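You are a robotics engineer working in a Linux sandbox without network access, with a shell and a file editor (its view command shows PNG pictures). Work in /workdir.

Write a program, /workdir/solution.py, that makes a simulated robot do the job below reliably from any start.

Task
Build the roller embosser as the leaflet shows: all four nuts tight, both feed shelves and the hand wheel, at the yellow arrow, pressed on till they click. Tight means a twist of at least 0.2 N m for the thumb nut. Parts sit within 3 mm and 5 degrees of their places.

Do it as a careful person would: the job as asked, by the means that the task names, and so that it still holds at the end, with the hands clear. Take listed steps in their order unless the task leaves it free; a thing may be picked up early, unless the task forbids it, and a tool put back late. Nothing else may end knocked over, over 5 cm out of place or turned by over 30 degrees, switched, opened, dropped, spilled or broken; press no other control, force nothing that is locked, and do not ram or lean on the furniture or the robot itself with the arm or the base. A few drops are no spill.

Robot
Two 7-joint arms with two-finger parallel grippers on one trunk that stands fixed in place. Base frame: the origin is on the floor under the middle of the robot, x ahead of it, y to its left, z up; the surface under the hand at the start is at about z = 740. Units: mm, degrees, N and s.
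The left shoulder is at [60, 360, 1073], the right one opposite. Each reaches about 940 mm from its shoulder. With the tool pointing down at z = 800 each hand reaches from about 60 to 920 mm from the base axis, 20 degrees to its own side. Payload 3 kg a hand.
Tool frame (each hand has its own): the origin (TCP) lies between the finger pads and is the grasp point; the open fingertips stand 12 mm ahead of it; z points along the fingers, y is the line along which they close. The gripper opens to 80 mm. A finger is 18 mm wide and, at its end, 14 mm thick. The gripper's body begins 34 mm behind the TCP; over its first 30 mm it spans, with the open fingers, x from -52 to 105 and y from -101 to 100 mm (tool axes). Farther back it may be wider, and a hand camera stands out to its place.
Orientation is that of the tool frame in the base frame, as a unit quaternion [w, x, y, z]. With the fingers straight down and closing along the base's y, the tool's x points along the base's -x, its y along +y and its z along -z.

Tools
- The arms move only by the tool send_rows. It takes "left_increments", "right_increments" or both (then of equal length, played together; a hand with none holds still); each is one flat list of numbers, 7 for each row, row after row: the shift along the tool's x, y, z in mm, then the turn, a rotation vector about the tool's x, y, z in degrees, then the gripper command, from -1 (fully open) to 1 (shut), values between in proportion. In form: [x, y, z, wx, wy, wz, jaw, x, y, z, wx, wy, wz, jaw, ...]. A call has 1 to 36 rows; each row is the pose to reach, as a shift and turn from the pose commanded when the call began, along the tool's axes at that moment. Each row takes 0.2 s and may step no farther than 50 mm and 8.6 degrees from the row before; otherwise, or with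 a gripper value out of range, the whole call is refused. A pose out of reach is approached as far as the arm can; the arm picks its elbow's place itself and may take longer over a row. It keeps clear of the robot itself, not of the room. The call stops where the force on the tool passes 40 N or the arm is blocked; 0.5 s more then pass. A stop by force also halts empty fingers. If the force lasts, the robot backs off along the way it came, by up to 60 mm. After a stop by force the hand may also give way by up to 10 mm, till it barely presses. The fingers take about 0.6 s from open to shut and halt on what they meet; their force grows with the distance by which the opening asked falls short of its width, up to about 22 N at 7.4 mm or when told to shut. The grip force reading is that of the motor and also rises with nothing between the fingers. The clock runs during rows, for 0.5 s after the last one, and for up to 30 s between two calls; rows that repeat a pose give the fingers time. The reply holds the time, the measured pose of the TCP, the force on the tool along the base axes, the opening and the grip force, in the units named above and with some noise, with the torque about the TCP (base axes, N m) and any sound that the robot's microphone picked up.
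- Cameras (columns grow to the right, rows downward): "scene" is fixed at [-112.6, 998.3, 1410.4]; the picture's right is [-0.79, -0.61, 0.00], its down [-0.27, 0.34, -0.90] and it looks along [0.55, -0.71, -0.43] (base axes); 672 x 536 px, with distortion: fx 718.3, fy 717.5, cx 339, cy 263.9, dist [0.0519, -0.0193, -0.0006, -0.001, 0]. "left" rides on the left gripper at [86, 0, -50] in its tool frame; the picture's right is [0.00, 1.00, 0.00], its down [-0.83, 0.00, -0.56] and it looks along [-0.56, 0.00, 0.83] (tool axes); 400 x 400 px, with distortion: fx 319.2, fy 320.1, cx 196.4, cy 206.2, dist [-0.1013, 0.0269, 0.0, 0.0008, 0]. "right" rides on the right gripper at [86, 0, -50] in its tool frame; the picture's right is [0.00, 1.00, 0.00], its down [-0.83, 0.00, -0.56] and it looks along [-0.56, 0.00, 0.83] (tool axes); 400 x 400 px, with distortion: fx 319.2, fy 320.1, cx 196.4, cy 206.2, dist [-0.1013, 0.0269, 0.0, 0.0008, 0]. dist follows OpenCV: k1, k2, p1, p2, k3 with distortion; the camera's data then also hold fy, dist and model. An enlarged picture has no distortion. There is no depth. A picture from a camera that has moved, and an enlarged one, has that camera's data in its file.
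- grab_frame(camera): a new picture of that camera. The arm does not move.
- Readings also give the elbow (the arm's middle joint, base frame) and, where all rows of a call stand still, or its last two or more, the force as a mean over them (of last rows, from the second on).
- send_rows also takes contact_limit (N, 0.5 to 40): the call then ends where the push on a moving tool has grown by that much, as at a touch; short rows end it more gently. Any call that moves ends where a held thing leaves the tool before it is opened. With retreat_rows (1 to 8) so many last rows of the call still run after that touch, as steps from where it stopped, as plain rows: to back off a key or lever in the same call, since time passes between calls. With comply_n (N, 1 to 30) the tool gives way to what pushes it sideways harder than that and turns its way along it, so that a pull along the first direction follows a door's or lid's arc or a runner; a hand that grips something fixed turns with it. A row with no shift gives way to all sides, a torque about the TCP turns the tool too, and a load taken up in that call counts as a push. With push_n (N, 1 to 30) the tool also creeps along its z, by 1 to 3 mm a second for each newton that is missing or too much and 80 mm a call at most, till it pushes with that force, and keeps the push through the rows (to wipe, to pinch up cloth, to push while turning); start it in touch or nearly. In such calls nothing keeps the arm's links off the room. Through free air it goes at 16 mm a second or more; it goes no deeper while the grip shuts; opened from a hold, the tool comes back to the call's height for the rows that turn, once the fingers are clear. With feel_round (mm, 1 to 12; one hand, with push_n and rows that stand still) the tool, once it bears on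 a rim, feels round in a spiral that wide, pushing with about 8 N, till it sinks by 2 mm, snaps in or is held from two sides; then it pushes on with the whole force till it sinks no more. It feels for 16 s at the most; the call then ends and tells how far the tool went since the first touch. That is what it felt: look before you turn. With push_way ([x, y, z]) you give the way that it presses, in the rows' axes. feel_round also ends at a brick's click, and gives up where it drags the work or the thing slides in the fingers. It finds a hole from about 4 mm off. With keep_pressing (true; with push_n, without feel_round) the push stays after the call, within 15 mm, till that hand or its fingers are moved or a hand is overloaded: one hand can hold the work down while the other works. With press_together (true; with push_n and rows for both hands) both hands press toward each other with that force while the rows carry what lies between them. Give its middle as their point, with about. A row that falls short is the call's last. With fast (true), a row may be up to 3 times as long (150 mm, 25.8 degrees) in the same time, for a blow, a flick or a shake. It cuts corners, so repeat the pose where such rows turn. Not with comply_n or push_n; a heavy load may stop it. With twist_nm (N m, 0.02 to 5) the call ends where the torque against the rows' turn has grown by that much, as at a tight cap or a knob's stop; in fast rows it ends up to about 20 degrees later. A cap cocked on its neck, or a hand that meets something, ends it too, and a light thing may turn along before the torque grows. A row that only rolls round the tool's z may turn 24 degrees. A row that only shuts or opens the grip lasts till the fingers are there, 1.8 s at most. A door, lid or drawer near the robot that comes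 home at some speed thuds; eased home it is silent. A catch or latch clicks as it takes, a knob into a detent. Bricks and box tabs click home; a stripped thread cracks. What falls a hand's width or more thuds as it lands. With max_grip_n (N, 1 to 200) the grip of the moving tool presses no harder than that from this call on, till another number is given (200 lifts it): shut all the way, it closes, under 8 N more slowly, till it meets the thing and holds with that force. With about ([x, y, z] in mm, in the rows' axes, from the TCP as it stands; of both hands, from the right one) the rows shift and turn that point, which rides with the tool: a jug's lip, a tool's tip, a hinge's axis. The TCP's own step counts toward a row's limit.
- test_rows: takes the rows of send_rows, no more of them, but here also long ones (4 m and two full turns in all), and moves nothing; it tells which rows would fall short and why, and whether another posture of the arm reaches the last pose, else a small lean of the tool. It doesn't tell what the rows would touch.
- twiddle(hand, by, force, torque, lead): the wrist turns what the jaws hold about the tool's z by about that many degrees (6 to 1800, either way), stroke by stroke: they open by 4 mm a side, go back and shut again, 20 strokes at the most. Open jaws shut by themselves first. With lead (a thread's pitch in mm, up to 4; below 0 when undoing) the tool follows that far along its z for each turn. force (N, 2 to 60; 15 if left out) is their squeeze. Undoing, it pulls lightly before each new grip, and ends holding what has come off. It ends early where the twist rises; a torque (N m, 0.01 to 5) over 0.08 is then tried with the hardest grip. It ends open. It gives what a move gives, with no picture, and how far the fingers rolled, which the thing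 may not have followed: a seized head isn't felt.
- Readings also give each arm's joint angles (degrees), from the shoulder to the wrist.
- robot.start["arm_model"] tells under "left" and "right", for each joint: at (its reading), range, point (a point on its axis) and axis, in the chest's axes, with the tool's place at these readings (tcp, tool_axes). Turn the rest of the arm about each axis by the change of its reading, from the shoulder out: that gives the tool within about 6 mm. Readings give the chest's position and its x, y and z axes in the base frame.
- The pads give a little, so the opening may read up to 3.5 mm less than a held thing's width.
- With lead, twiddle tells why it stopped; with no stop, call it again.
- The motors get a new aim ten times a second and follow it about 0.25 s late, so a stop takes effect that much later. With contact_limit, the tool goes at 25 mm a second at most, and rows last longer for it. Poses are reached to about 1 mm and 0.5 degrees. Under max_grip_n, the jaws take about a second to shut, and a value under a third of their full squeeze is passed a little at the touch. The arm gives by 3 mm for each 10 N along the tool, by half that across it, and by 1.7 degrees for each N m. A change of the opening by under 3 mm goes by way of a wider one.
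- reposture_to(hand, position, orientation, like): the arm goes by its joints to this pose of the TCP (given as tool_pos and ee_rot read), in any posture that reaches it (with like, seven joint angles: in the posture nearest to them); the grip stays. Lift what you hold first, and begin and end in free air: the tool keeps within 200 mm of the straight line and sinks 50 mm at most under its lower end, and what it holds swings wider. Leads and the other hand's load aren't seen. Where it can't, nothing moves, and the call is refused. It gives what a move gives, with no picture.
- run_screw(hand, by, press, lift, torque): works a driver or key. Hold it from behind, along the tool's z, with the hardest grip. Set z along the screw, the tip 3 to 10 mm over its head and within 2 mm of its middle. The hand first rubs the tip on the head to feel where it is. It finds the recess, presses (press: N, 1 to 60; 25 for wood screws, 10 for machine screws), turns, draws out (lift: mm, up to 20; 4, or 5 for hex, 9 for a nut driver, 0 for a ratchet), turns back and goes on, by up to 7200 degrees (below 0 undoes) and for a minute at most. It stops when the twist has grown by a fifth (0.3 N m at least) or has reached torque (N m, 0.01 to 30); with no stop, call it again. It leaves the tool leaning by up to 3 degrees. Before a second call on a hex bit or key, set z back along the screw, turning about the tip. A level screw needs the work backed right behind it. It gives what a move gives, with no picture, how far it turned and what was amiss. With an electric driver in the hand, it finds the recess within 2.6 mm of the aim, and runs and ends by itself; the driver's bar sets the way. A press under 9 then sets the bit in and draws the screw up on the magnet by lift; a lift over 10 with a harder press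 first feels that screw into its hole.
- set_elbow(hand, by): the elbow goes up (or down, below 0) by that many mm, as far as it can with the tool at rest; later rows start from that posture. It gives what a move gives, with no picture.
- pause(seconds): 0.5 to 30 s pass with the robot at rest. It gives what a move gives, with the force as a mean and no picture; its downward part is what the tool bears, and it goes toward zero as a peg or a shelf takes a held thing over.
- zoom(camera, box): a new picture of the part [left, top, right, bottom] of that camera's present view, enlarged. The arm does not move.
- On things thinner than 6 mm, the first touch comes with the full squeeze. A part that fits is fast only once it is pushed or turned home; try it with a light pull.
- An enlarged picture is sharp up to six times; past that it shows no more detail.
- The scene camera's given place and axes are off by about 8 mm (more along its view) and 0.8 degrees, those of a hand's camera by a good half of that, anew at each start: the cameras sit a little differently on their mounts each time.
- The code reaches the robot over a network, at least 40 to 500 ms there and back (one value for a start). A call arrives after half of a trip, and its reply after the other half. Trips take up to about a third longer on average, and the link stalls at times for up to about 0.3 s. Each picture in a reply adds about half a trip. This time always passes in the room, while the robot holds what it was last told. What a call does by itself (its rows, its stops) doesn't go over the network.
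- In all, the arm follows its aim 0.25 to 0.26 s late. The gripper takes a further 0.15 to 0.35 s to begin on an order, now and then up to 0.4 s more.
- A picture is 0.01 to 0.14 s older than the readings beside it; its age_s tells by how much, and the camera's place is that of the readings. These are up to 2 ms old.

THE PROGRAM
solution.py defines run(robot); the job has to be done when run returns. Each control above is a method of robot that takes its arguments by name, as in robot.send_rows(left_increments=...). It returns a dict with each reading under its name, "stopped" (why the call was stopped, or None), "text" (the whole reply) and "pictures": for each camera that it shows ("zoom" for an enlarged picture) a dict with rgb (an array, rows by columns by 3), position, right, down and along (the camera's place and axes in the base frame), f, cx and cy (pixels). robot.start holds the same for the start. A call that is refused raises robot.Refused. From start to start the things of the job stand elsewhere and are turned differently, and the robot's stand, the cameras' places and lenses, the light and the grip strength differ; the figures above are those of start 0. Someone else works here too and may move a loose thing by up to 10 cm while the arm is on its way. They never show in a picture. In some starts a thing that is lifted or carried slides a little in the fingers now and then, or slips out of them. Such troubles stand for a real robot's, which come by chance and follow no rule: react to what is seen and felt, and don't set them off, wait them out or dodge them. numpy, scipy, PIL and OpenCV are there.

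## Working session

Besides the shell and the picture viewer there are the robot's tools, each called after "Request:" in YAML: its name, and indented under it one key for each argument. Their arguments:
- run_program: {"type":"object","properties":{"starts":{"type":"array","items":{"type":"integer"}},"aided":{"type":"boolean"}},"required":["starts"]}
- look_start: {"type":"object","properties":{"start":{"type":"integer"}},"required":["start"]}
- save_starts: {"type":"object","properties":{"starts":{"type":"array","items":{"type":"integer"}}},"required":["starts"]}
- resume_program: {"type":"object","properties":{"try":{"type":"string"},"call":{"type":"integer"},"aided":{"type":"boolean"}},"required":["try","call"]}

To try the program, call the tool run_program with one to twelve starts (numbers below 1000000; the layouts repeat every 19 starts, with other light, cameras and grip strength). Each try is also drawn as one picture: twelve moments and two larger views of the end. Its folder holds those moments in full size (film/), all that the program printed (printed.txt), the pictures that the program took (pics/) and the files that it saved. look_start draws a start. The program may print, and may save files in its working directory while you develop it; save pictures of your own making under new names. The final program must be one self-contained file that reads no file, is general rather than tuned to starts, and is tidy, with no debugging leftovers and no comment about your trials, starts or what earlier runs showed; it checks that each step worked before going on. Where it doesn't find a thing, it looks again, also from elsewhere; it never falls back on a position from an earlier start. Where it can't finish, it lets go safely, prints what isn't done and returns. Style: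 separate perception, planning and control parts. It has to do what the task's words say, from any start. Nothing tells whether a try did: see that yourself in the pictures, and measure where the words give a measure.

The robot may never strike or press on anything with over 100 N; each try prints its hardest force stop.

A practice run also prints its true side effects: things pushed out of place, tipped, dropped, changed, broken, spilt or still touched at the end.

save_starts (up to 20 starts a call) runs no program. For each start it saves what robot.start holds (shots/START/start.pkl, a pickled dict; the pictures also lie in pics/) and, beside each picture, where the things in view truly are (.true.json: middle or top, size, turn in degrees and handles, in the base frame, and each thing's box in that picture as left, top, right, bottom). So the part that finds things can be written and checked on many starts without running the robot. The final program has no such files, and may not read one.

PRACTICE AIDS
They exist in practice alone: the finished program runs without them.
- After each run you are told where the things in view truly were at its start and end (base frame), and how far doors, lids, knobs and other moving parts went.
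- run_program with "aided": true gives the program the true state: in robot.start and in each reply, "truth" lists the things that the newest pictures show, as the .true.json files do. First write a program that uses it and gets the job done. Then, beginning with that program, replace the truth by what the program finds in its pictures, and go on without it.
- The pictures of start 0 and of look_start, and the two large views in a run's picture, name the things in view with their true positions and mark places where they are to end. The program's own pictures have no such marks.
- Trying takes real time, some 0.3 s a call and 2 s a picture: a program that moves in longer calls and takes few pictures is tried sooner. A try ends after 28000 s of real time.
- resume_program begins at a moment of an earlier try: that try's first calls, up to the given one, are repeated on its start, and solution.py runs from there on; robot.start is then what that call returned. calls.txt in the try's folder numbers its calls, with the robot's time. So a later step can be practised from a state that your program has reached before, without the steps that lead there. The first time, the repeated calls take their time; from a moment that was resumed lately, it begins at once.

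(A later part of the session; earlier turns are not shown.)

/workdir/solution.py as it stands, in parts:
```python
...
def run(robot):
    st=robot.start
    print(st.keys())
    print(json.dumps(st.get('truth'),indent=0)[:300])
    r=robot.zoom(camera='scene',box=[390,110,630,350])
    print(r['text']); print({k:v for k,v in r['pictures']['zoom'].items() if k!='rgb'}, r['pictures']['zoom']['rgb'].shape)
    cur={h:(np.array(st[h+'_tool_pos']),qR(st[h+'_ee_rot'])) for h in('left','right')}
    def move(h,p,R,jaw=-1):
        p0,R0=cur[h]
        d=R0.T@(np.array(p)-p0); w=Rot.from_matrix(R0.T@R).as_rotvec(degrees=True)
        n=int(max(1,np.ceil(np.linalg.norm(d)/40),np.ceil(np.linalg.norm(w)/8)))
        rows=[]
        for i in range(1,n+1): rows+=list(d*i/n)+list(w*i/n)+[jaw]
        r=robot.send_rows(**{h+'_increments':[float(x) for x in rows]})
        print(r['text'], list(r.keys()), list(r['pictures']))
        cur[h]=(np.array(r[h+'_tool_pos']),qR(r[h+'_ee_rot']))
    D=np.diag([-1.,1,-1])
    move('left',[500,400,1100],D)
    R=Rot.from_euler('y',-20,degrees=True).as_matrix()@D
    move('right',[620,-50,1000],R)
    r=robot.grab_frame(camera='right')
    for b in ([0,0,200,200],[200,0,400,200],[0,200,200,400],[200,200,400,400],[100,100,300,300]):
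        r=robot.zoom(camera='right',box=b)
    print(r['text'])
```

View /workdir/runs/002_start8/film.png

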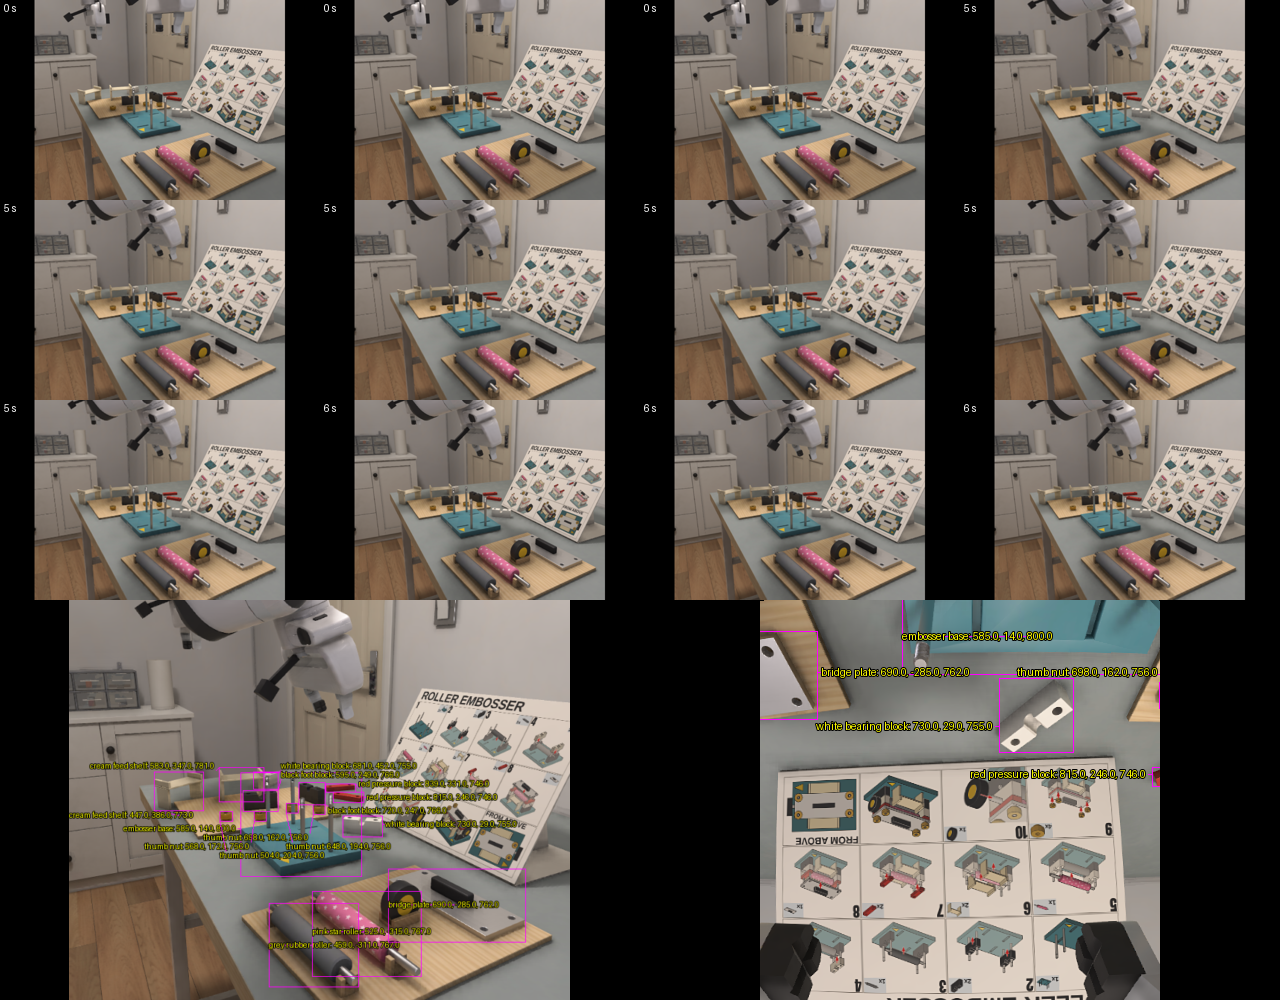

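```bash
cd /workdir; python3 - <<'E'
s=open('solution.py').read()
i=s.index("    R=Rot.from_euler")
s=s[:i]+'''    R=Rot.from_euler('y',-20,degrees=True).as_matrix()@D
    move('right',[620,-50,1000],R)
    robot.grab_frame(camera='right')
    Z=[]
    def z(cx,cy,h=48):
        r=robot.zoom(camera='right',box=[cx-h,cy-h,cx+h,cy+h]); Z.append(r['pictures']['zoom']['rgb'][::-1,::-1,::-1])
    for cy in (280,207):
        for cx in (312,228,145,62): z(cx,cy)
    R=Rot.from_euler('y',-44,degrees=True).as_matrix()@D
    move('right',[650,-50,1010],R)
    robot.grab_frame(camera='right')
    for cx in (312,228,145,62): z(cx,215,55)
    for i in range(3): cv2.imwrite(f'leaf{i}.png',np.vstack([np.hstack(Z[4*i:4*i+2]),np.hstack(Z[4*i+2:4*i+4])]))
'''
s=s.replace("print(r['text'], list(r.keys()), list(r['pictures']))","")
s=s.replace("    print(json.dumps(st.get('truth'),indent=0)[:300])\n","")
open('solution.py','w').write(s)
E
```

```text
(no output)
```

Request:
run_program:
  starts: [8]
  aided: true

```text
start 8: the program ran to its end; ended at 7 s after 18 calls; force stops 0; side effects: none; picture: runs/004_start8/film.png
truly, at the start (base frame, mm): embosser base middle [585.0, 14.0, 800.0], turned -89.0 degrees; black foot block middle [595.0, 249.0, 766.0], turned 79.0 degrees; white bearing block middle [681.0, 452.0, 755.0], turned 120.0 degrees; red pressure block middle [839.0, 331.0, 746.0], turned 80.0 degrees; black foot block middle [720.0, 247.0, 766.0], turned 13.0 degrees; white bearing block middle [730.0, 29.0, 755.0], turned 49.0 degrees; red pressure block middle [815.0, 246.0, 746.0], turned 35.0 degrees; grey rubber roller middle [459.0, -311.0, 767.0], turned -174.0 degrees; pink star roller middle [525.0, -315.0, 767.0], turned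 -174.0 degrees; bridge plate middle [690.0, -285.0, 762.0], turned -84.0 degrees; cream feed shelf middle [447.0, 386.0, 773.0], turned 28.0 degrees; cream feed shelf middle [583.0, 347.0, 781.0], turned 171.0 degrees; thumb nut middle [698.0, 162.0, 756.0], turned 112.0 degrees; thumb nut middle [648.0, 194.0, 756.0], turned -97.0 degrees; thumb nut middle [568.0, 172.0, 756.0], turned -87.0 degrees; thumb nut middle [504.0, 204.0, 756.0], turned 150.0 degrees
truly, at the end (base frame, mm): embosser base middle [585.0, 14.0, 800.0], turned -89.0 degrees; black foot block middle [595.0, 249.0, 766.0], turned 79.0 degrees; white bearing block middle [681.0, 452.0, 755.0], turned 120.0 degrees; red pressure block middle [839.0, 331.0, 746.0], turned 80.0 degrees; black foot block middle [720.0, 247.0, 766.0], turned 13.0 degrees; white bearing block middle [730.0, 29.0, 755.0], turned 49.0 degrees; red pressure block middle [815.0, 246.0, 746.0], turned 35.0 degrees; grey rubber roller middle [459.0, -311.0, 767.0], turned -174.0 degrees; pink star roller middle [525.0, -315.0, 767.0], turned -174.0 degrees; bridge plate middle [690.0, -285.0, 762.0], turned -84.0 degrees; cream feed shelf middle [447.0, 386.0, 773.0], turned 28.0 degrees; cream feed shelf middle [583.0, 347.0, 781.0], turned 171.0 degrees; thumb nut middle [698.0, 162.0, 756.0], turned 112.0 degrees; thumb nut middle [648.0, 194.0, 756.0], turned -97.0 degrees; thumb nut middle [568.0, 172.0, 756.0], turned -87.0 degrees; thumb nut middle [504.0, 204.0, 756.0], turned 150.0 degrees
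dict_keys(['stopped', 'text', 'clock', 'left_tool_pos', 'left_ee_rot', 'left_wrist_force', 'left_torque', 'left_width', 'left_grip_force', 'left_joint angles', 'left_elbow', 'right_tool_pos', 'right_ee_rot', 'right_wrist_force', 'right_torque', 'right_width', 'right_grip_force', 'right_joint angles', 'right_elbow', 'chest position', 'chest axes', 'truth', 'pictures', 'arm_model'])
2.24 times; it has an f, cx and cy of its own
{'position': array([ 252.3, -797.6, 1090.9]), 'right': array([ 0.8963, -0.4435,  0.    ]), 'down': array([-0.1259, -0.2544, -0.9589]), 'along': array([ 0.4253,  0.8594, -0.2838]), 'f': 1524.9, 'cx': -45.1, 'cy': 344.4, 'age_s': 0.033} (538, 672, 3)
```

```bash
cd /workdir; ls runs/004_start8; python3 -c "
import cv2
for i in range(3):
    a=cv2.imread(f'runs/004_start8/leaf{i}.png'); print(a.shape); cv2.imwrite(f'tmp/leaf{i}.png',cv2.resize(a,(1400,1400),interpolation=cv2.INTER_CUBIC))
"
```

```text
calls.txt
film
film.png
leaf0.png
leaf1.png
leaf2.png
pics
printed.txt
solution.py
(800, 800, 3)
(800, 800, 3)
(800, 800, 3)
```

View /workdir/tmp/leaf2.png

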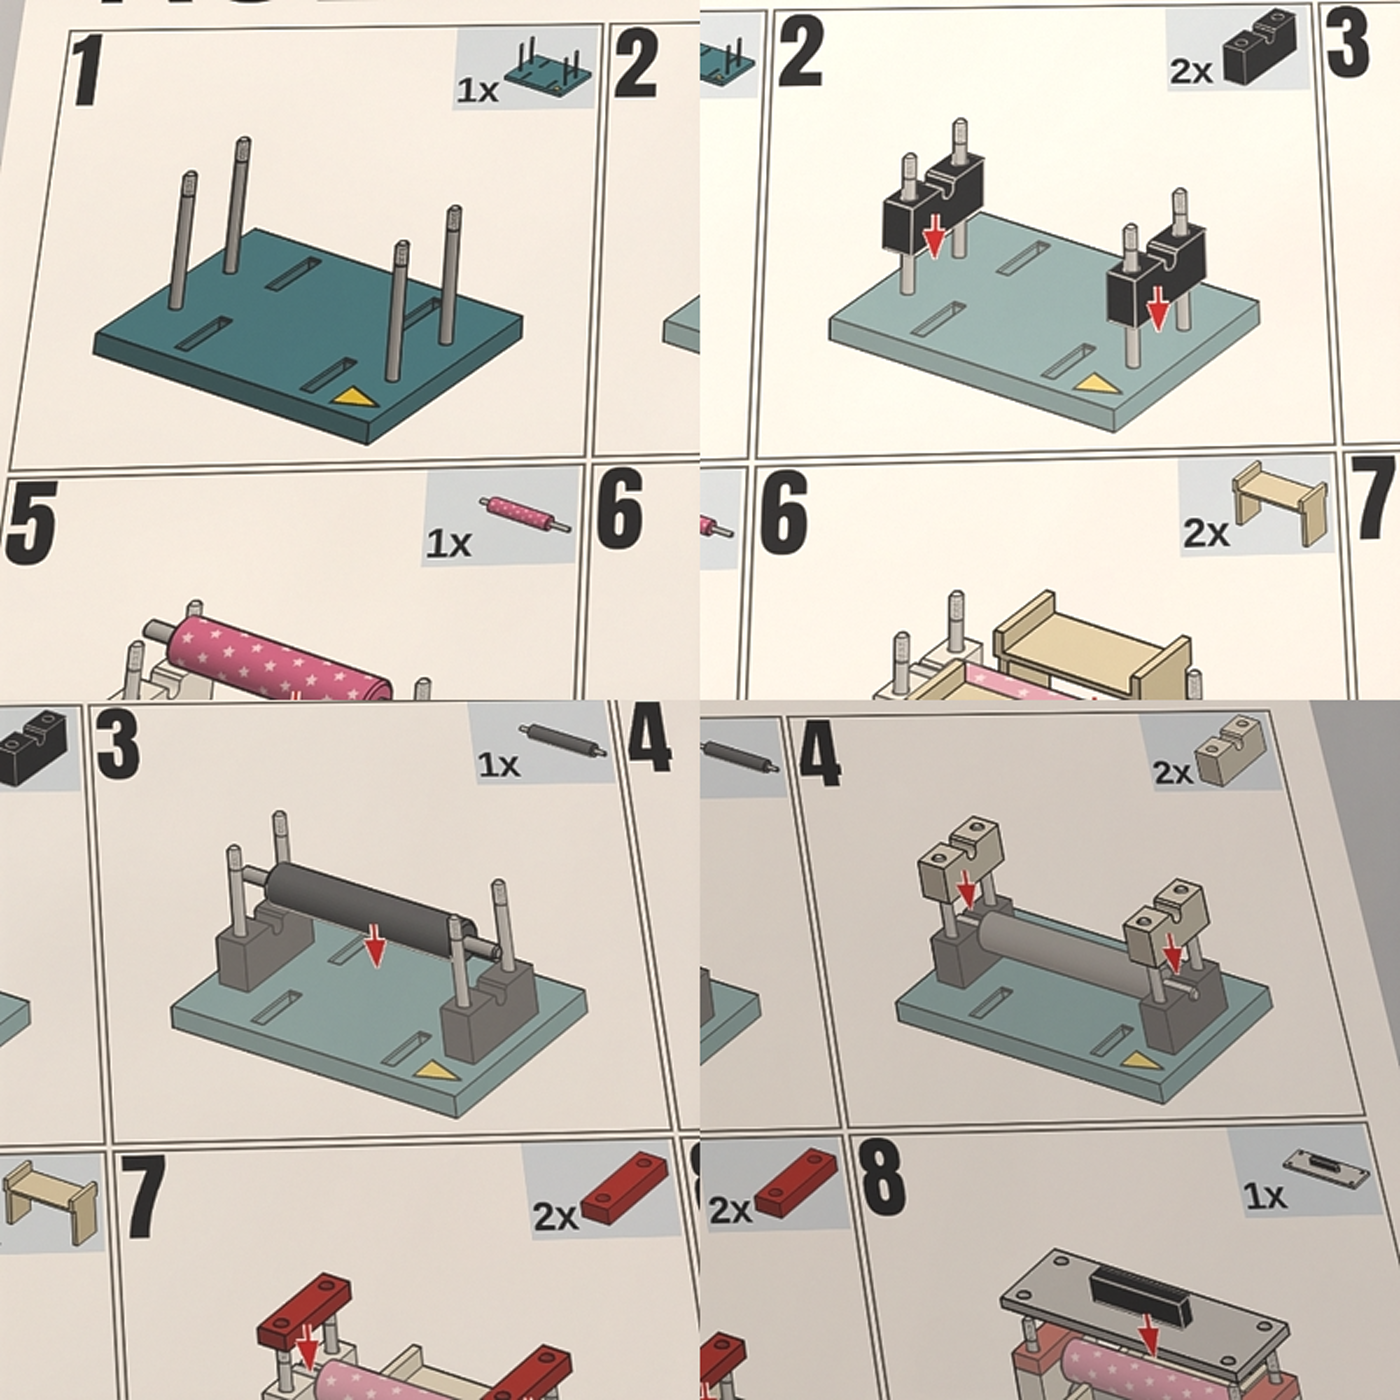

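View /workdir/tmp/leaf0.png

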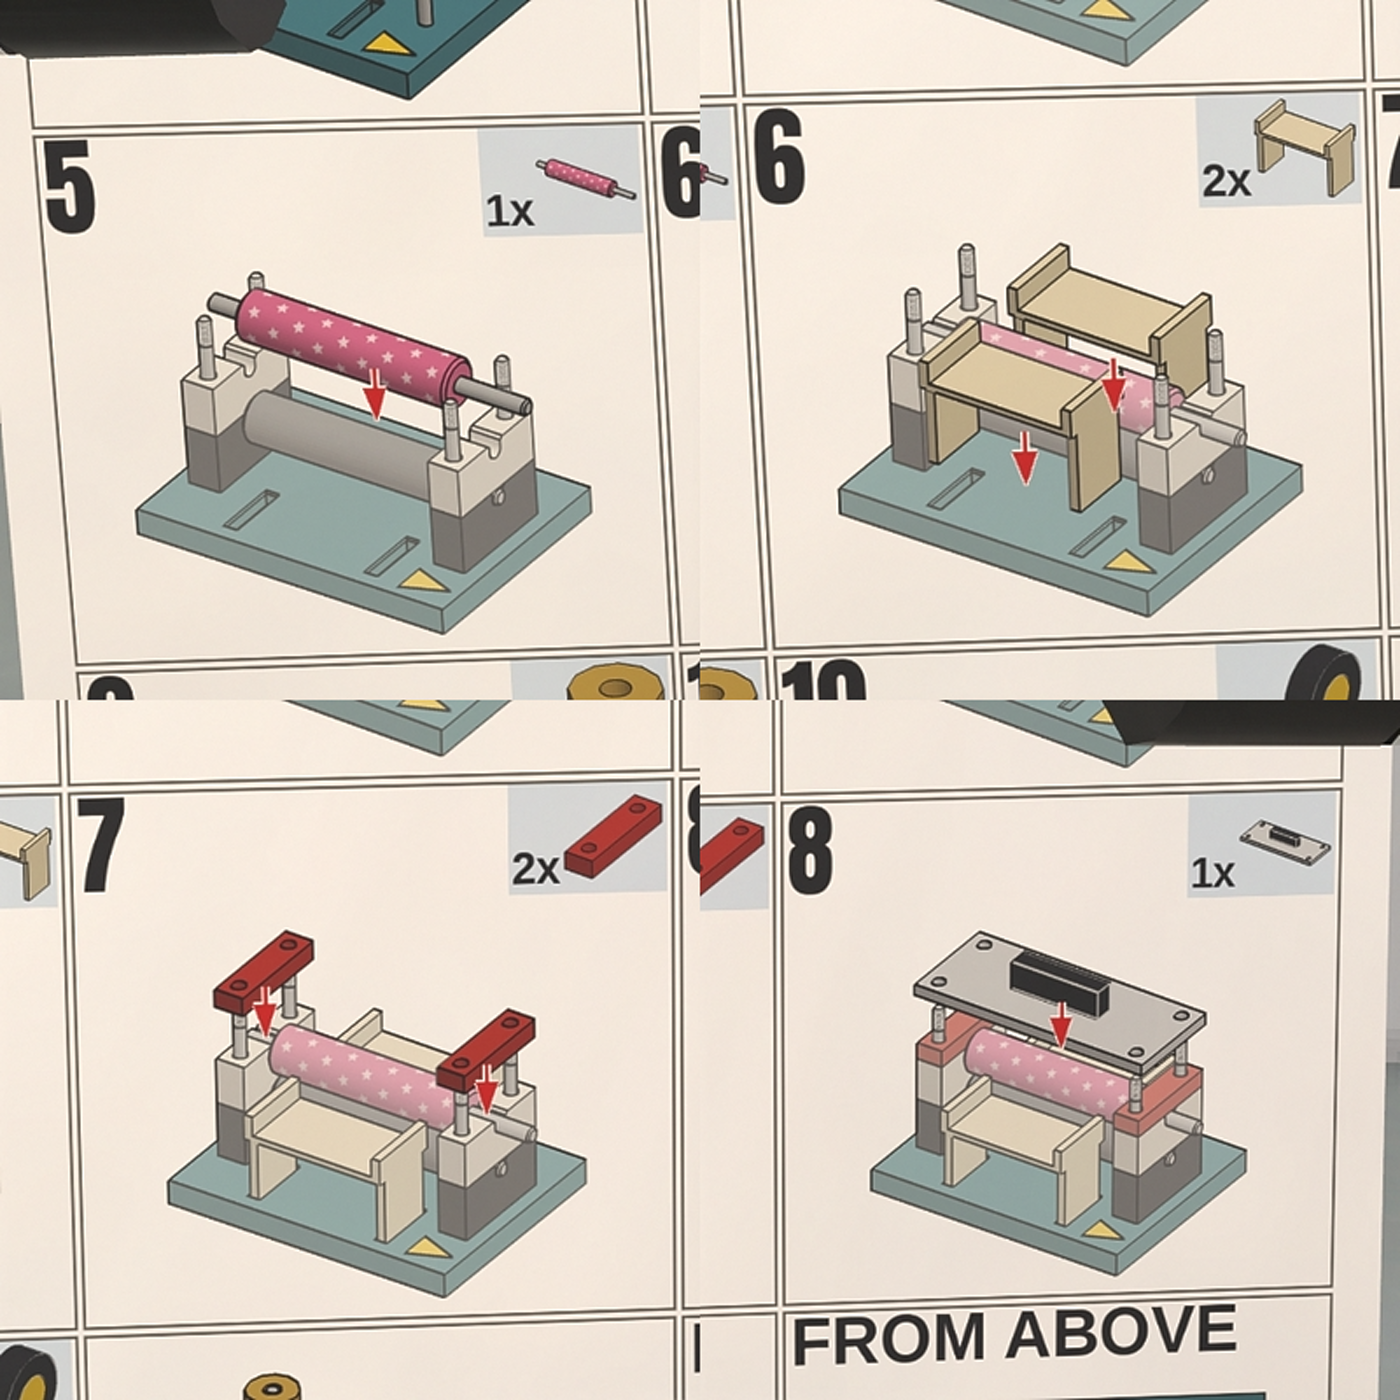

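View /workdir/tmp/leaf1.png

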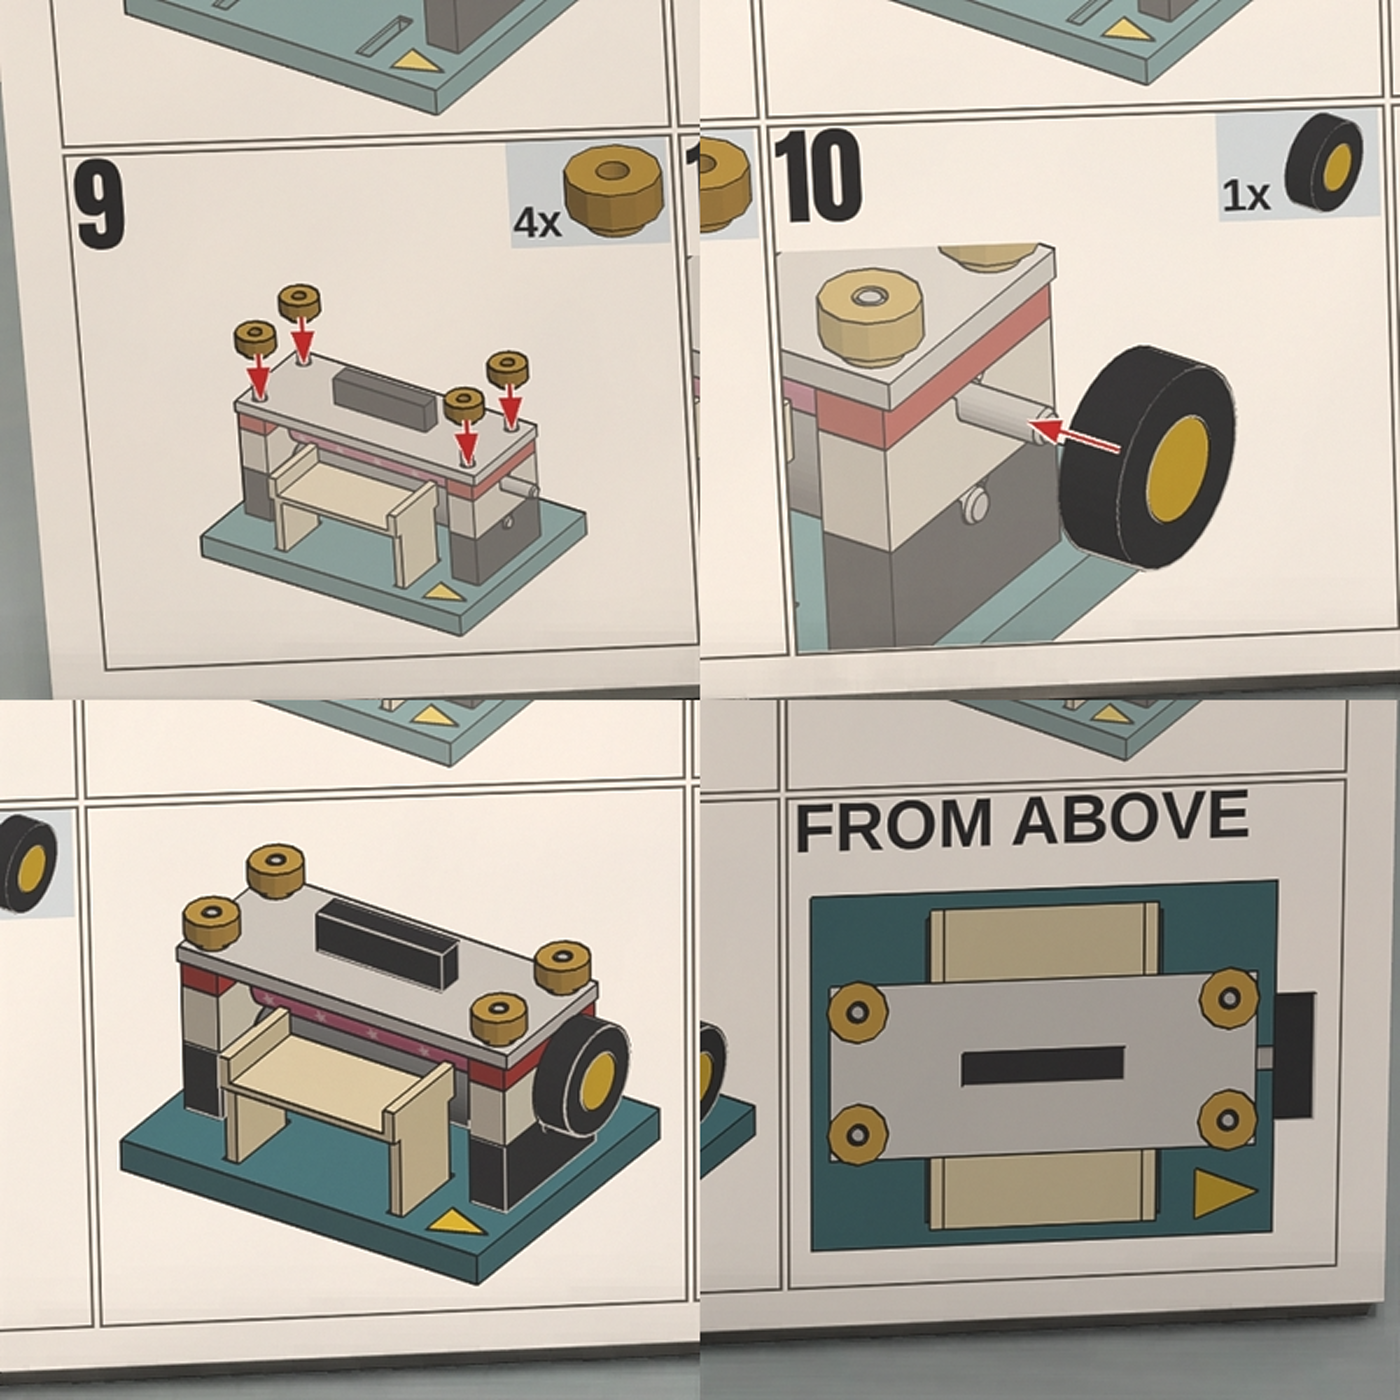

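```bash
cd /workdir
python3 - <<E
import json,glob,pickle,numpy as np
allT={}
for s in range(19):
    T={}
    for c in ['scene','left','right']:
        for t in json.load(open(f'/workdir/shots/{s}/pics/000_{c}.true.json'))['things']:
            T[(t['name'],tuple(t['centre']))]=t
    allT[s]=list(T.values())
    d=pickle.load(open(f'shots/{s}/start.pkl','rb'))
    print(s,'base',[(t['centre'][:2],t['yaw']) for t in T.values() if 'base' in t['name']], 'pink',[(t['centre'][:2],t['yaw']) for t in T.values() if 'pink' in t['name']],'bridge',[(t['centre'][:2],t['yaw']) for t in T.values() if 'bridge' in t['name']], d['chest position'], d['left_tool_pos'],d['right_tool_pos'], d['pictures']['left']['f'])
    print('     tilted:',[(t['name'].split()[0],t['tilt'],[int(x) for x in t['centre']]) for t in T.values() if t['tilt'] and 'roller' not in t['name']])
pickle.dump(allT,open('tmp/allT.pkl','wb'))
import collections
R=collections.defaultdict(list)
for s in allT:
    for t in allT[s]: R[t['name']].append(t['centre'])
for k,v in R.items(): print(k,np.min(v,0),np.max(v,0))
E
```

```text
0 base [([580.0, -56.0], -95.0)] pink [([530.0, -325.0], -177.0)] bridge [([706.0, -335.0], 84.0)] [-0.2, 0.0, 1073.1] [555.3, 238.5, 1077.4] [534.2, -189.3, 1025.6] 319.2
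     tilted: [('cream', 5, [464, 359, 777]), ('cream', 15, [430, 88, 777]), ('thumb', 48, [748, 115, 751]), ('thumb', 56, [621, 77, 752])]
1 base [([536.0, 10.0], -89.0)] pink [([474.0, -274.0], -180.0)] bridge [([705.0, -337.0], -92.0)] [0.1, 0.1, 1073.0] [458.5, 378.7, 999.0] [583.3, -111.3, 1026.4] 319.2
     tilted: [('bridge', 8, [705, -337, 760])]
2 base [([490.0, 0.0], -90.0)] pink [([422.0, -302.0], -177.0)] bridge [([592.0, -235.0], -93.0)] [-0.1, 0.1, 1073.1] [554.3, 317.0, 1070.4] [567.2, -187.2, 1016.1] 319.2
     tilted: [('black', 10, [363, 117, 763]), ('cream', 5, [481, 386, 777]), ('thumb', 10, [650, 160, 749])]
3 base [([441.0, -209.0], -90.0)] pink [([376.0, -472.0], 180.0)] bridge [([550.0, -485.0], 80.0)] [-0.0, 0.0, 1073.0] [479.8, 71.8, 992.5] [513.6, -343.2, 1090.8] 319.2
     tilted: []
4 base [([490.0, -100.0], -90.0)] pink [([425.0, -379.0], 177.0)] bridge [([593.0, -377.0], -93.0)] [-0.0, 0.0, 1073.1] [556.6, 255.4, 1041.2] [533.9, -155.6, 1041.4] 319.2
     tilted: []
5 base [([490.0, -100.0], -90.0)] pink [([428.0, -406.0], -172.0)] bridge [([592.0, -371.0], -82.0)] [-0.0, 0.0, 1073.0] [595.6, 278.6, 1025.3] [461.1, -235.2, 1072.3] 319.2
     tilted: [('cream', 5, [335, 228, 777])]
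6 base [([503.0, -58.0], 15.0)] pink [([526.0, -321.0], -180.0)] bridge [([756.0, -371.0], -54.0)] [0.1, -0.0, 1073.0] [632.7, 275.7, 1034.0] [564.3, -137.9, 1022.2] 319.2
     tilted: [('bridge', 5, [756, -371, 761]), ('cream', 5, [455, 277, 777]), ('cream', 5, [433, 128, 777]), ('thumb', 90, [695, 67, 752])]
7 base [([448.0, -156.0], -81.0)] pink [([426.0, -421.0], -180.0)] bridge [([646.0, -485.0], 8.0)] [0.1, 0.1, 1073.0] [546.3, 116.1, 1003.1] [601.3, -348.3, 1068.5] 319.2
     tilted: [('bridge', 5, [646, -485, 762])]
8 base [([585.0, 14.0], -89.0)] pink [([525.0, -315.0], -174.0)] bridge [([690.0, -285.0], -84.0)] [0.0, -0.2, 1072.9] [461.8, 228.7, 1047.1] [553.7, -188.3, 1083.6] 319.2
     tilted: []
9 base [([440.0, 0.0], -90.0)] pink [([375.0, -295.0], 170.0)] bridge [([542.0, -313.0], -100.0)] [-0.2, 0.0, 1073.1] [571.9, 380.8, 1030.5] [570.8, -210.7, 996.5] 319.2
     tilted: [('cream', 5, [280, 198, 777]), ('thumb', 90, [476, 116, 752])]
10 base [([493.0, -110.0], 158.0)] pink [([471.0, -386.0], 175.0)] bridge [([648.0, -430.0], -109.0)] [0.0, 0.1, 1072.9] [603.9, 279.8, 1042.1] [494.4, -220.8, 1024.5] 319.2
     tilted: [('white', 6, [725, 171, 759]), ('cream', 5, [394, 283, 777]), ('cream', 5, [400, 83, 777]), ('thumb', 45, [631, 27, 751])]
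11 base [([472.0, -105.0], -90.0)] pink [([426.0, -375.0], 172.0)] bridge [([594.0, -387.0], -98.0)] [0.0, 0.2, 1072.9] [602.9, 171.0, 1068.4] [521.8, -242.2, 1005.0] 319.2
     tilted: [('cream', 5, [357, 213, 777]), ('thumb', 90, [528, 14, 752])]
12 base [([581.0, -40.0], -88.0)] pink [([528.0, -327.0], 172.0)] bridge [([695.0, -338.0], -98.0)] [-0.0, -0.0, 1073.0] [559.0, 274.7, 1023.4] [569.8, -214.9, 1035.8] 319.2
     tilted: [('thumb', 90, [754, 92, 752])]
13 base [([550.0, -147.0], 76.0)] pink [([587.0, -479.0], -171.0)] bridge [([767.0, -424.0], 94.0)] [-0.0, 0.1, 1073.1] [620.2, 170.9, 1083.6] [558.2, -253.9, 1000.0] 319.2
     tilted: [('black', 10, [804, 165, 764]), ('cream', 5, [513, 90, 777]), ('thumb', 48, [799, 59, 751])]
14 base [([492.0, -51.0], -90.0)] pink [([425.0, -332.0], 177.0)] bridge [([564.0, -392.0], -1.0)] [0.0, 0.0, 1073.1] [501.6, 306.5, 1003.6] [541.0, -196.8, 1082.2] 319.2
     tilted: [('white', 90, [665, 113, 750]), ('thumb', 90, [456, 67, 752])]
15 base [([557.0, -76.0], -177.0)] pink [([575.0, -374.0], -173.0)] bridge [([740.0, -344.0], -83.0)] [-0.1, -0.1, 1073.0] [537.5, 242.4, 1018.5] [655.4, -211.7, 1067.1] 319.2
     tilted: [('red', 31, [469, 200, 750]), ('cream', 5, [513, 372, 777]), ('cream', 5, [504, 85, 777]), ('thumb', 55, [754, 77, 752])]
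16 base [([559.0, -53.0], 103.0)] pink [([535.0, -347.0], -175.0)] bridge [([682.0, -412.0], 174.0)] [0.0, 0.1, 1073.1] [642.9, 258.8, 1028.3] [580.1, -219.8, 987.5] 319.2
     tilted: [('cream', 5, [442, 344, 777])]
17 base [([560.0, -42.0], 98.0)] pink [([476.0, -321.0], -180.0)] bridge [([707.0, -354.0], 175.0)] [0.0, -0.2, 1073.0] [567.1, 255.3, 1045.8] [617.5, -241.5, 1054.3] 319.2
     tilted: [('bridge', 4, [707, -354, 761]), ('cream', 5, [398, 370, 777])]
18 base [([553.0, -14.0], -18.0)] pink [([426.0, -271.0], -180.0)] bridge [([593.0, -260.0], -90.0)] [-0.0, 0.2, 1073.0] [527.8, 360.1, 997.9] [479.8, -72.4, 990.8] 319.2
     tilted: [('black', 8, [372, 405, 763]), ('red', 10, [460, 397, 752])]
embosser base [ 440. -209.  800.] [585.  14. 800.]
black foot block [ 295. -114.  758.] [890. 471. 766.]
white bearing block [ 255. -140.  750.] [834. 452. 763.]
red pressure block [313. -85. 746.] [839. 444. 754.]
grey rubber roller [ 311. -478.  767.] [ 521. -260.  767.]
pink star roller [ 375. -479.  767.] [ 587. -271.  767.]
bridge plate [ 542. -485.  760.] [ 767. -235.  762.]
cream feed shelf [ 280. -205.  773.] [837. 441. 781.]
thumb nut [ 324. -231.  748.] [799. 295. 756.]
```

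```bash
cd /workdir; mkdir -p exp; cat > exp/lib0.py <<'E'
import numpy as np, cv2, pickle, json
from scipy.spatial.transform import Rotation as Rot
def qR(q): return Rot.from_quat([q[1],q[2],q[3],q[0]]).as_matrix()
def Rz(a): return Rot.from_euler('z',a,degrees=True).as_matrix()
def Ry(a): return Rot.from_euler('y',a,degrees=True).as_matrix()
def Rx(a): return Rot.from_euler('x',a,degrees=True).as_matrix()
D=np.diag([-1.,1,-1])
CAM=np.array([86,0,-50.]); ALONG=np.array([-.5625,0,.8268])
class Rig:
    def __init__(s,robot):
        s.r=robot; st=robot.start; s.last=st; s.log=[]
        s.jaw={'left':-1,'right':-1}
    def pose(s,h): return np.array(s.last[h+'_tool_pos']),qR(s.last[h+'_ee_rot'])
    def move(s,h,p,R,jaw=None,step=45,**kw):
        if jaw is not None: s.jaw[h]=jaw
        p0,R0=s.pose(h)
        d=R0.T@(np.array(p)-p0); w=Rot.from_matrix(R0.T@R).as_rotvec(degrees=True)
        n=int(max(1,np.ceil(np.linalg.norm(d)/step),np.ceil(np.linalg.norm(w)/8)))
        rows=[]
        for i in range(1,n+1): rows+=list(d*i/n)+list(w*i/n)+[s.jaw[h]]
        r=s.r.send_rows(**{h+'_increments':[float(x) for x in rows]},**kw); s.last=r
        p1,R1=s.pose(h)
        if r['stopped'] or np.linalg.norm(p1-p)>4: print('MOVE',h,np.round(p),p1,r['stopped'])
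        return r
    def snap(s,h,tag,target=None,size=None):
        if target is None: r=s.r.grab_frame(camera=h); P=r['pictures'][h]
        else:
            p,R=s.pose(h); v=R.T@(np.array(target)-p)-CAM
            z=v@ALONG; x=v[1]/z; y=v@np.array([-.8268,0,-.5625])/z; k=1-.1013*(x*x+y*y)+.0269*(x*x+y*y)**2
            u,w=196.4+319.2*x*k,206.2+320.1*y*k; hs=min(200,max(33,319*size/2/z))
            u=np.clip(u,hs,400-hs); w=np.clip(w,hs,400-hs)
            r=s.r.zoom(camera=h,box=[int(u-hs),int(w-hs),int(u-hs)+int(2*hs),int(w-hs)+int(2*hs)]); P=r['pictures']['zoom']
        s.log.append(dict(tag=tag,hand=h,pic=P,read={k:v for k,v in s.last.items() if k not in('pictures','text','truth','arm_model')},truth=r.get('truth')))
        return P
    def view(s,h,T,dist,yaw,tilt):
        R=Rz(yaw)@Ry(tilt)@D
        s.move(h,np.array(T)-R@(CAM+ALONG*dist),R)
    def save(s,name='log.pkl'): pickle.dump(s.log,open(name,'wb'))
E
cat exp/lib0.py > solution.py; cat >> solution.py <<'E'
def run(robot):
    g=Rig(robot); T=robot.start['truth']
    find=lambda n:[t for t in T if n in t['name']]
    b=np.array(find('base')[0]['centre']); b[2]=775
    g.move('left',[450,400,1050],D)
    for h in ('right','left'):
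        sg=1 if h=='right' else -1
        for yaw,tilt,d in ((0,0,330),(0,30,330),(45*sg,15,320),(90*sg,10,320),(-45*sg,15,320),(0,-15,350),(0,15,400)):
            g.view(h,b,d,yaw,tilt); g.snap(h,'base',b,300)
        if h=='right':
            pk=np.array(find('pink')[0]['centre']); gr=np.array(find('grey')[0]['centre']); br=np.array(find('bridge')[0]['centre'])
            ax=(pk-gr); ax[2]=0; ax/=np.linalg.norm(ax)
            wh=pk+ax*78+[0,8,10]
            for yaw,tilt in ((0,30),(60,-5),(-60,-5)):
                g.view(h,pk,300,yaw,tilt); g.snap(h,'pink',pk,240); g.snap(h,'grey',gr,240); g.snap(h,'wheel',wh,100); g.snap(h,'bridge',br,240)
            g.move('right',[450,-400,1050],D)
    for n in ('black','white','red','cream','thumb'):
        for t in find(n)[:2 if n!='thumb' else 4]:
            c=np.array(t['centre'])
            for yaw,tilt in ((0,25),(45,-10),(-45,-10)):
                g.view('left',c,260,yaw,tilt); g.snap('left',n,c,dict(thumb=55,cream=140).get(n,100))
    g.move('left',[520,150,1000],D)
    g.move('right',[520,-330,1080],Rz(90)@Ry(-50)@D); g.snap('right','hand'); g.snap('right','hand',[500,150,1050],300)
    g.move('left',[520,150,1000],Rz(-90)@D);g.snap('right','hand',[520,150,1050],300)
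    g.move('left',[520,150,1000],Rz(90)@D);g.snap('right','hand',[520,150,1050],300)
    g.save()
E
```

```text
(no output)
```

Request:
run_program:
  starts: [8]
  aided: true

```text
start 8: the program ran to its end; ended at 160 s after 125 calls; force stops 0; side effects: none; picture: runs/005_start8/film.png
truly, at the start (base frame, mm): embosser base middle [585.0, 14.0, 800.0], turned -89.0 degrees; black foot block middle [595.0, 249.0, 766.0], turned 79.0 degrees; white bearing block middle [681.0, 452.0, 755.0], turned 120.0 degrees; red pressure block middle [839.0, 331.0, 746.0], turned 80.0 degrees; black foot block middle [720.0, 247.0, 766.0], turned 13.0 degrees; white bearing block middle [730.0, 29.0, 755.0], turned 49.0 degrees; red pressure block middle [815.0, 246.0, 746.0], turned 35.0 degrees; grey rubber roller middle [459.0, -311.0, 767.0], turned -174.0 degrees; pink star roller middle [525.0, -315.0, 767.0], turned -174.0 degrees; bridge plate middle [690.0, -285.0, 762.0], turned -84.0 degrees; cream feed shelf middle [447.0, 386.0, 773.0], turned 28.0 degrees; cream feed shelf middle [583.0, 347.0, 781.0], turned 171.0 degrees; thumb nut middle [698.0, 162.0, 756.0], turned 112.0 degrees; thumb nut middle [648.0, 194.0, 756.0], turned -97.0 degrees; thumb nut middle [568.0, 172.0, 756.0], turned -87.0 degrees; thumb nut middle [504.0, 204.0, 756.0], turned 150.0 degrees
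truly, at the end (base frame, mm): embosser base middle [585.0, 14.0, 800.0], turned -89.0 degrees; black foot block middle [595.0, 249.0, 766.0], turned 79.0 degrees; white bearing block middle [681.0, 452.0, 755.0], turned 120.0 degrees; red pressure block middle [839.0, 331.0, 746.0], turned 80.0 degrees; black foot block middle [720.0, 247.0, 766.0], turned 13.0 degrees; white bearing block middle [730.0, 29.0, 755.0], turned 49.0 degrees; red pressure block middle [815.0, 246.0, 746.0], turned 35.0 degrees; grey rubber roller middle [459.0, -311.0, 767.0], turned -174.0 degrees; pink star roller middle [525.0, -315.0, 767.0], turned -174.0 degrees; bridge plate middle [690.0, -285.0, 762.0], turned -84.0 degrees; cream feed shelf middle [447.0, 386.0, 773.0], turned 28.0 degrees; cream feed shelf middle [583.0, 347.0, 781.0], turned 171.0 degrees; thumb nut middle [698.0, 162.0, 756.0], turned 112.0 degrees; thumb nut middle [648.0, 194.0, 756.0], turned -97.0 degrees; thumb nut middle [568.0, 172.0, 756.0], turned -87.0 degrees; thumb nut middle [504.0, 204.0, 756.0], turned 150.0 degrees
MOVE left [745.  29. 930.] [728.8  79.6 927.3] None
MOVE left [854. 331. 921.] [799.  262.9 916.8] None
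MOVE left [830. 246. 921.] [811.7 297.4 912.9] None
```

```bash
cd /workdir; cat > exp/sheet.py <<'E'
import pickle,sys,cv2,numpy as np
def sheet(ims,cols,out,size=400):
    ims=[cv2.resize(i,(size,int(size*i.shape[0]/i.shape[1])),interpolation=cv2.INTER_AREA if i.shape[1]>size else cv2.INTER_CUBIC) for i in ims]
    H=max(i.shape[0] for i in ims); ims=[np.pad(i,((0,H-i.shape[0]),(0,0),(0,0))) for i in ims]
    while len(ims)%cols: ims.append(ims[0]*0)
    cv2.imwrite(out,np.vstack([np.hstack(ims[i:i+cols]) for i in range(0,len(ims),cols)])[:,:,::-1])
if __name__=='__main__':
    L=pickle.load(open(sys.argv[1],'rb')); tags=sys.argv[2].split(',')
    sheet([l['pic']['rgb'] for l in L if l['tag'] in tags],int(sys.argv[3]),'tmp/s.png',int(sys.argv[4]) if len(sys.argv)>4 else 400)
E
python3 exp/sheet.py runs/005_start8/log.pkl hand 2 700; cp tmp/s.png tmp/s1.png;python3 exp/sheet.py runs/005_start8/log.pkl pink,grey,wheel,bridge 4; cp tmp/s.png tmp/s2.png; python3 exp/sheet.py runs/005_start8/log.pkl black,white,red,cream 6 320
```

```text
(no output)
```

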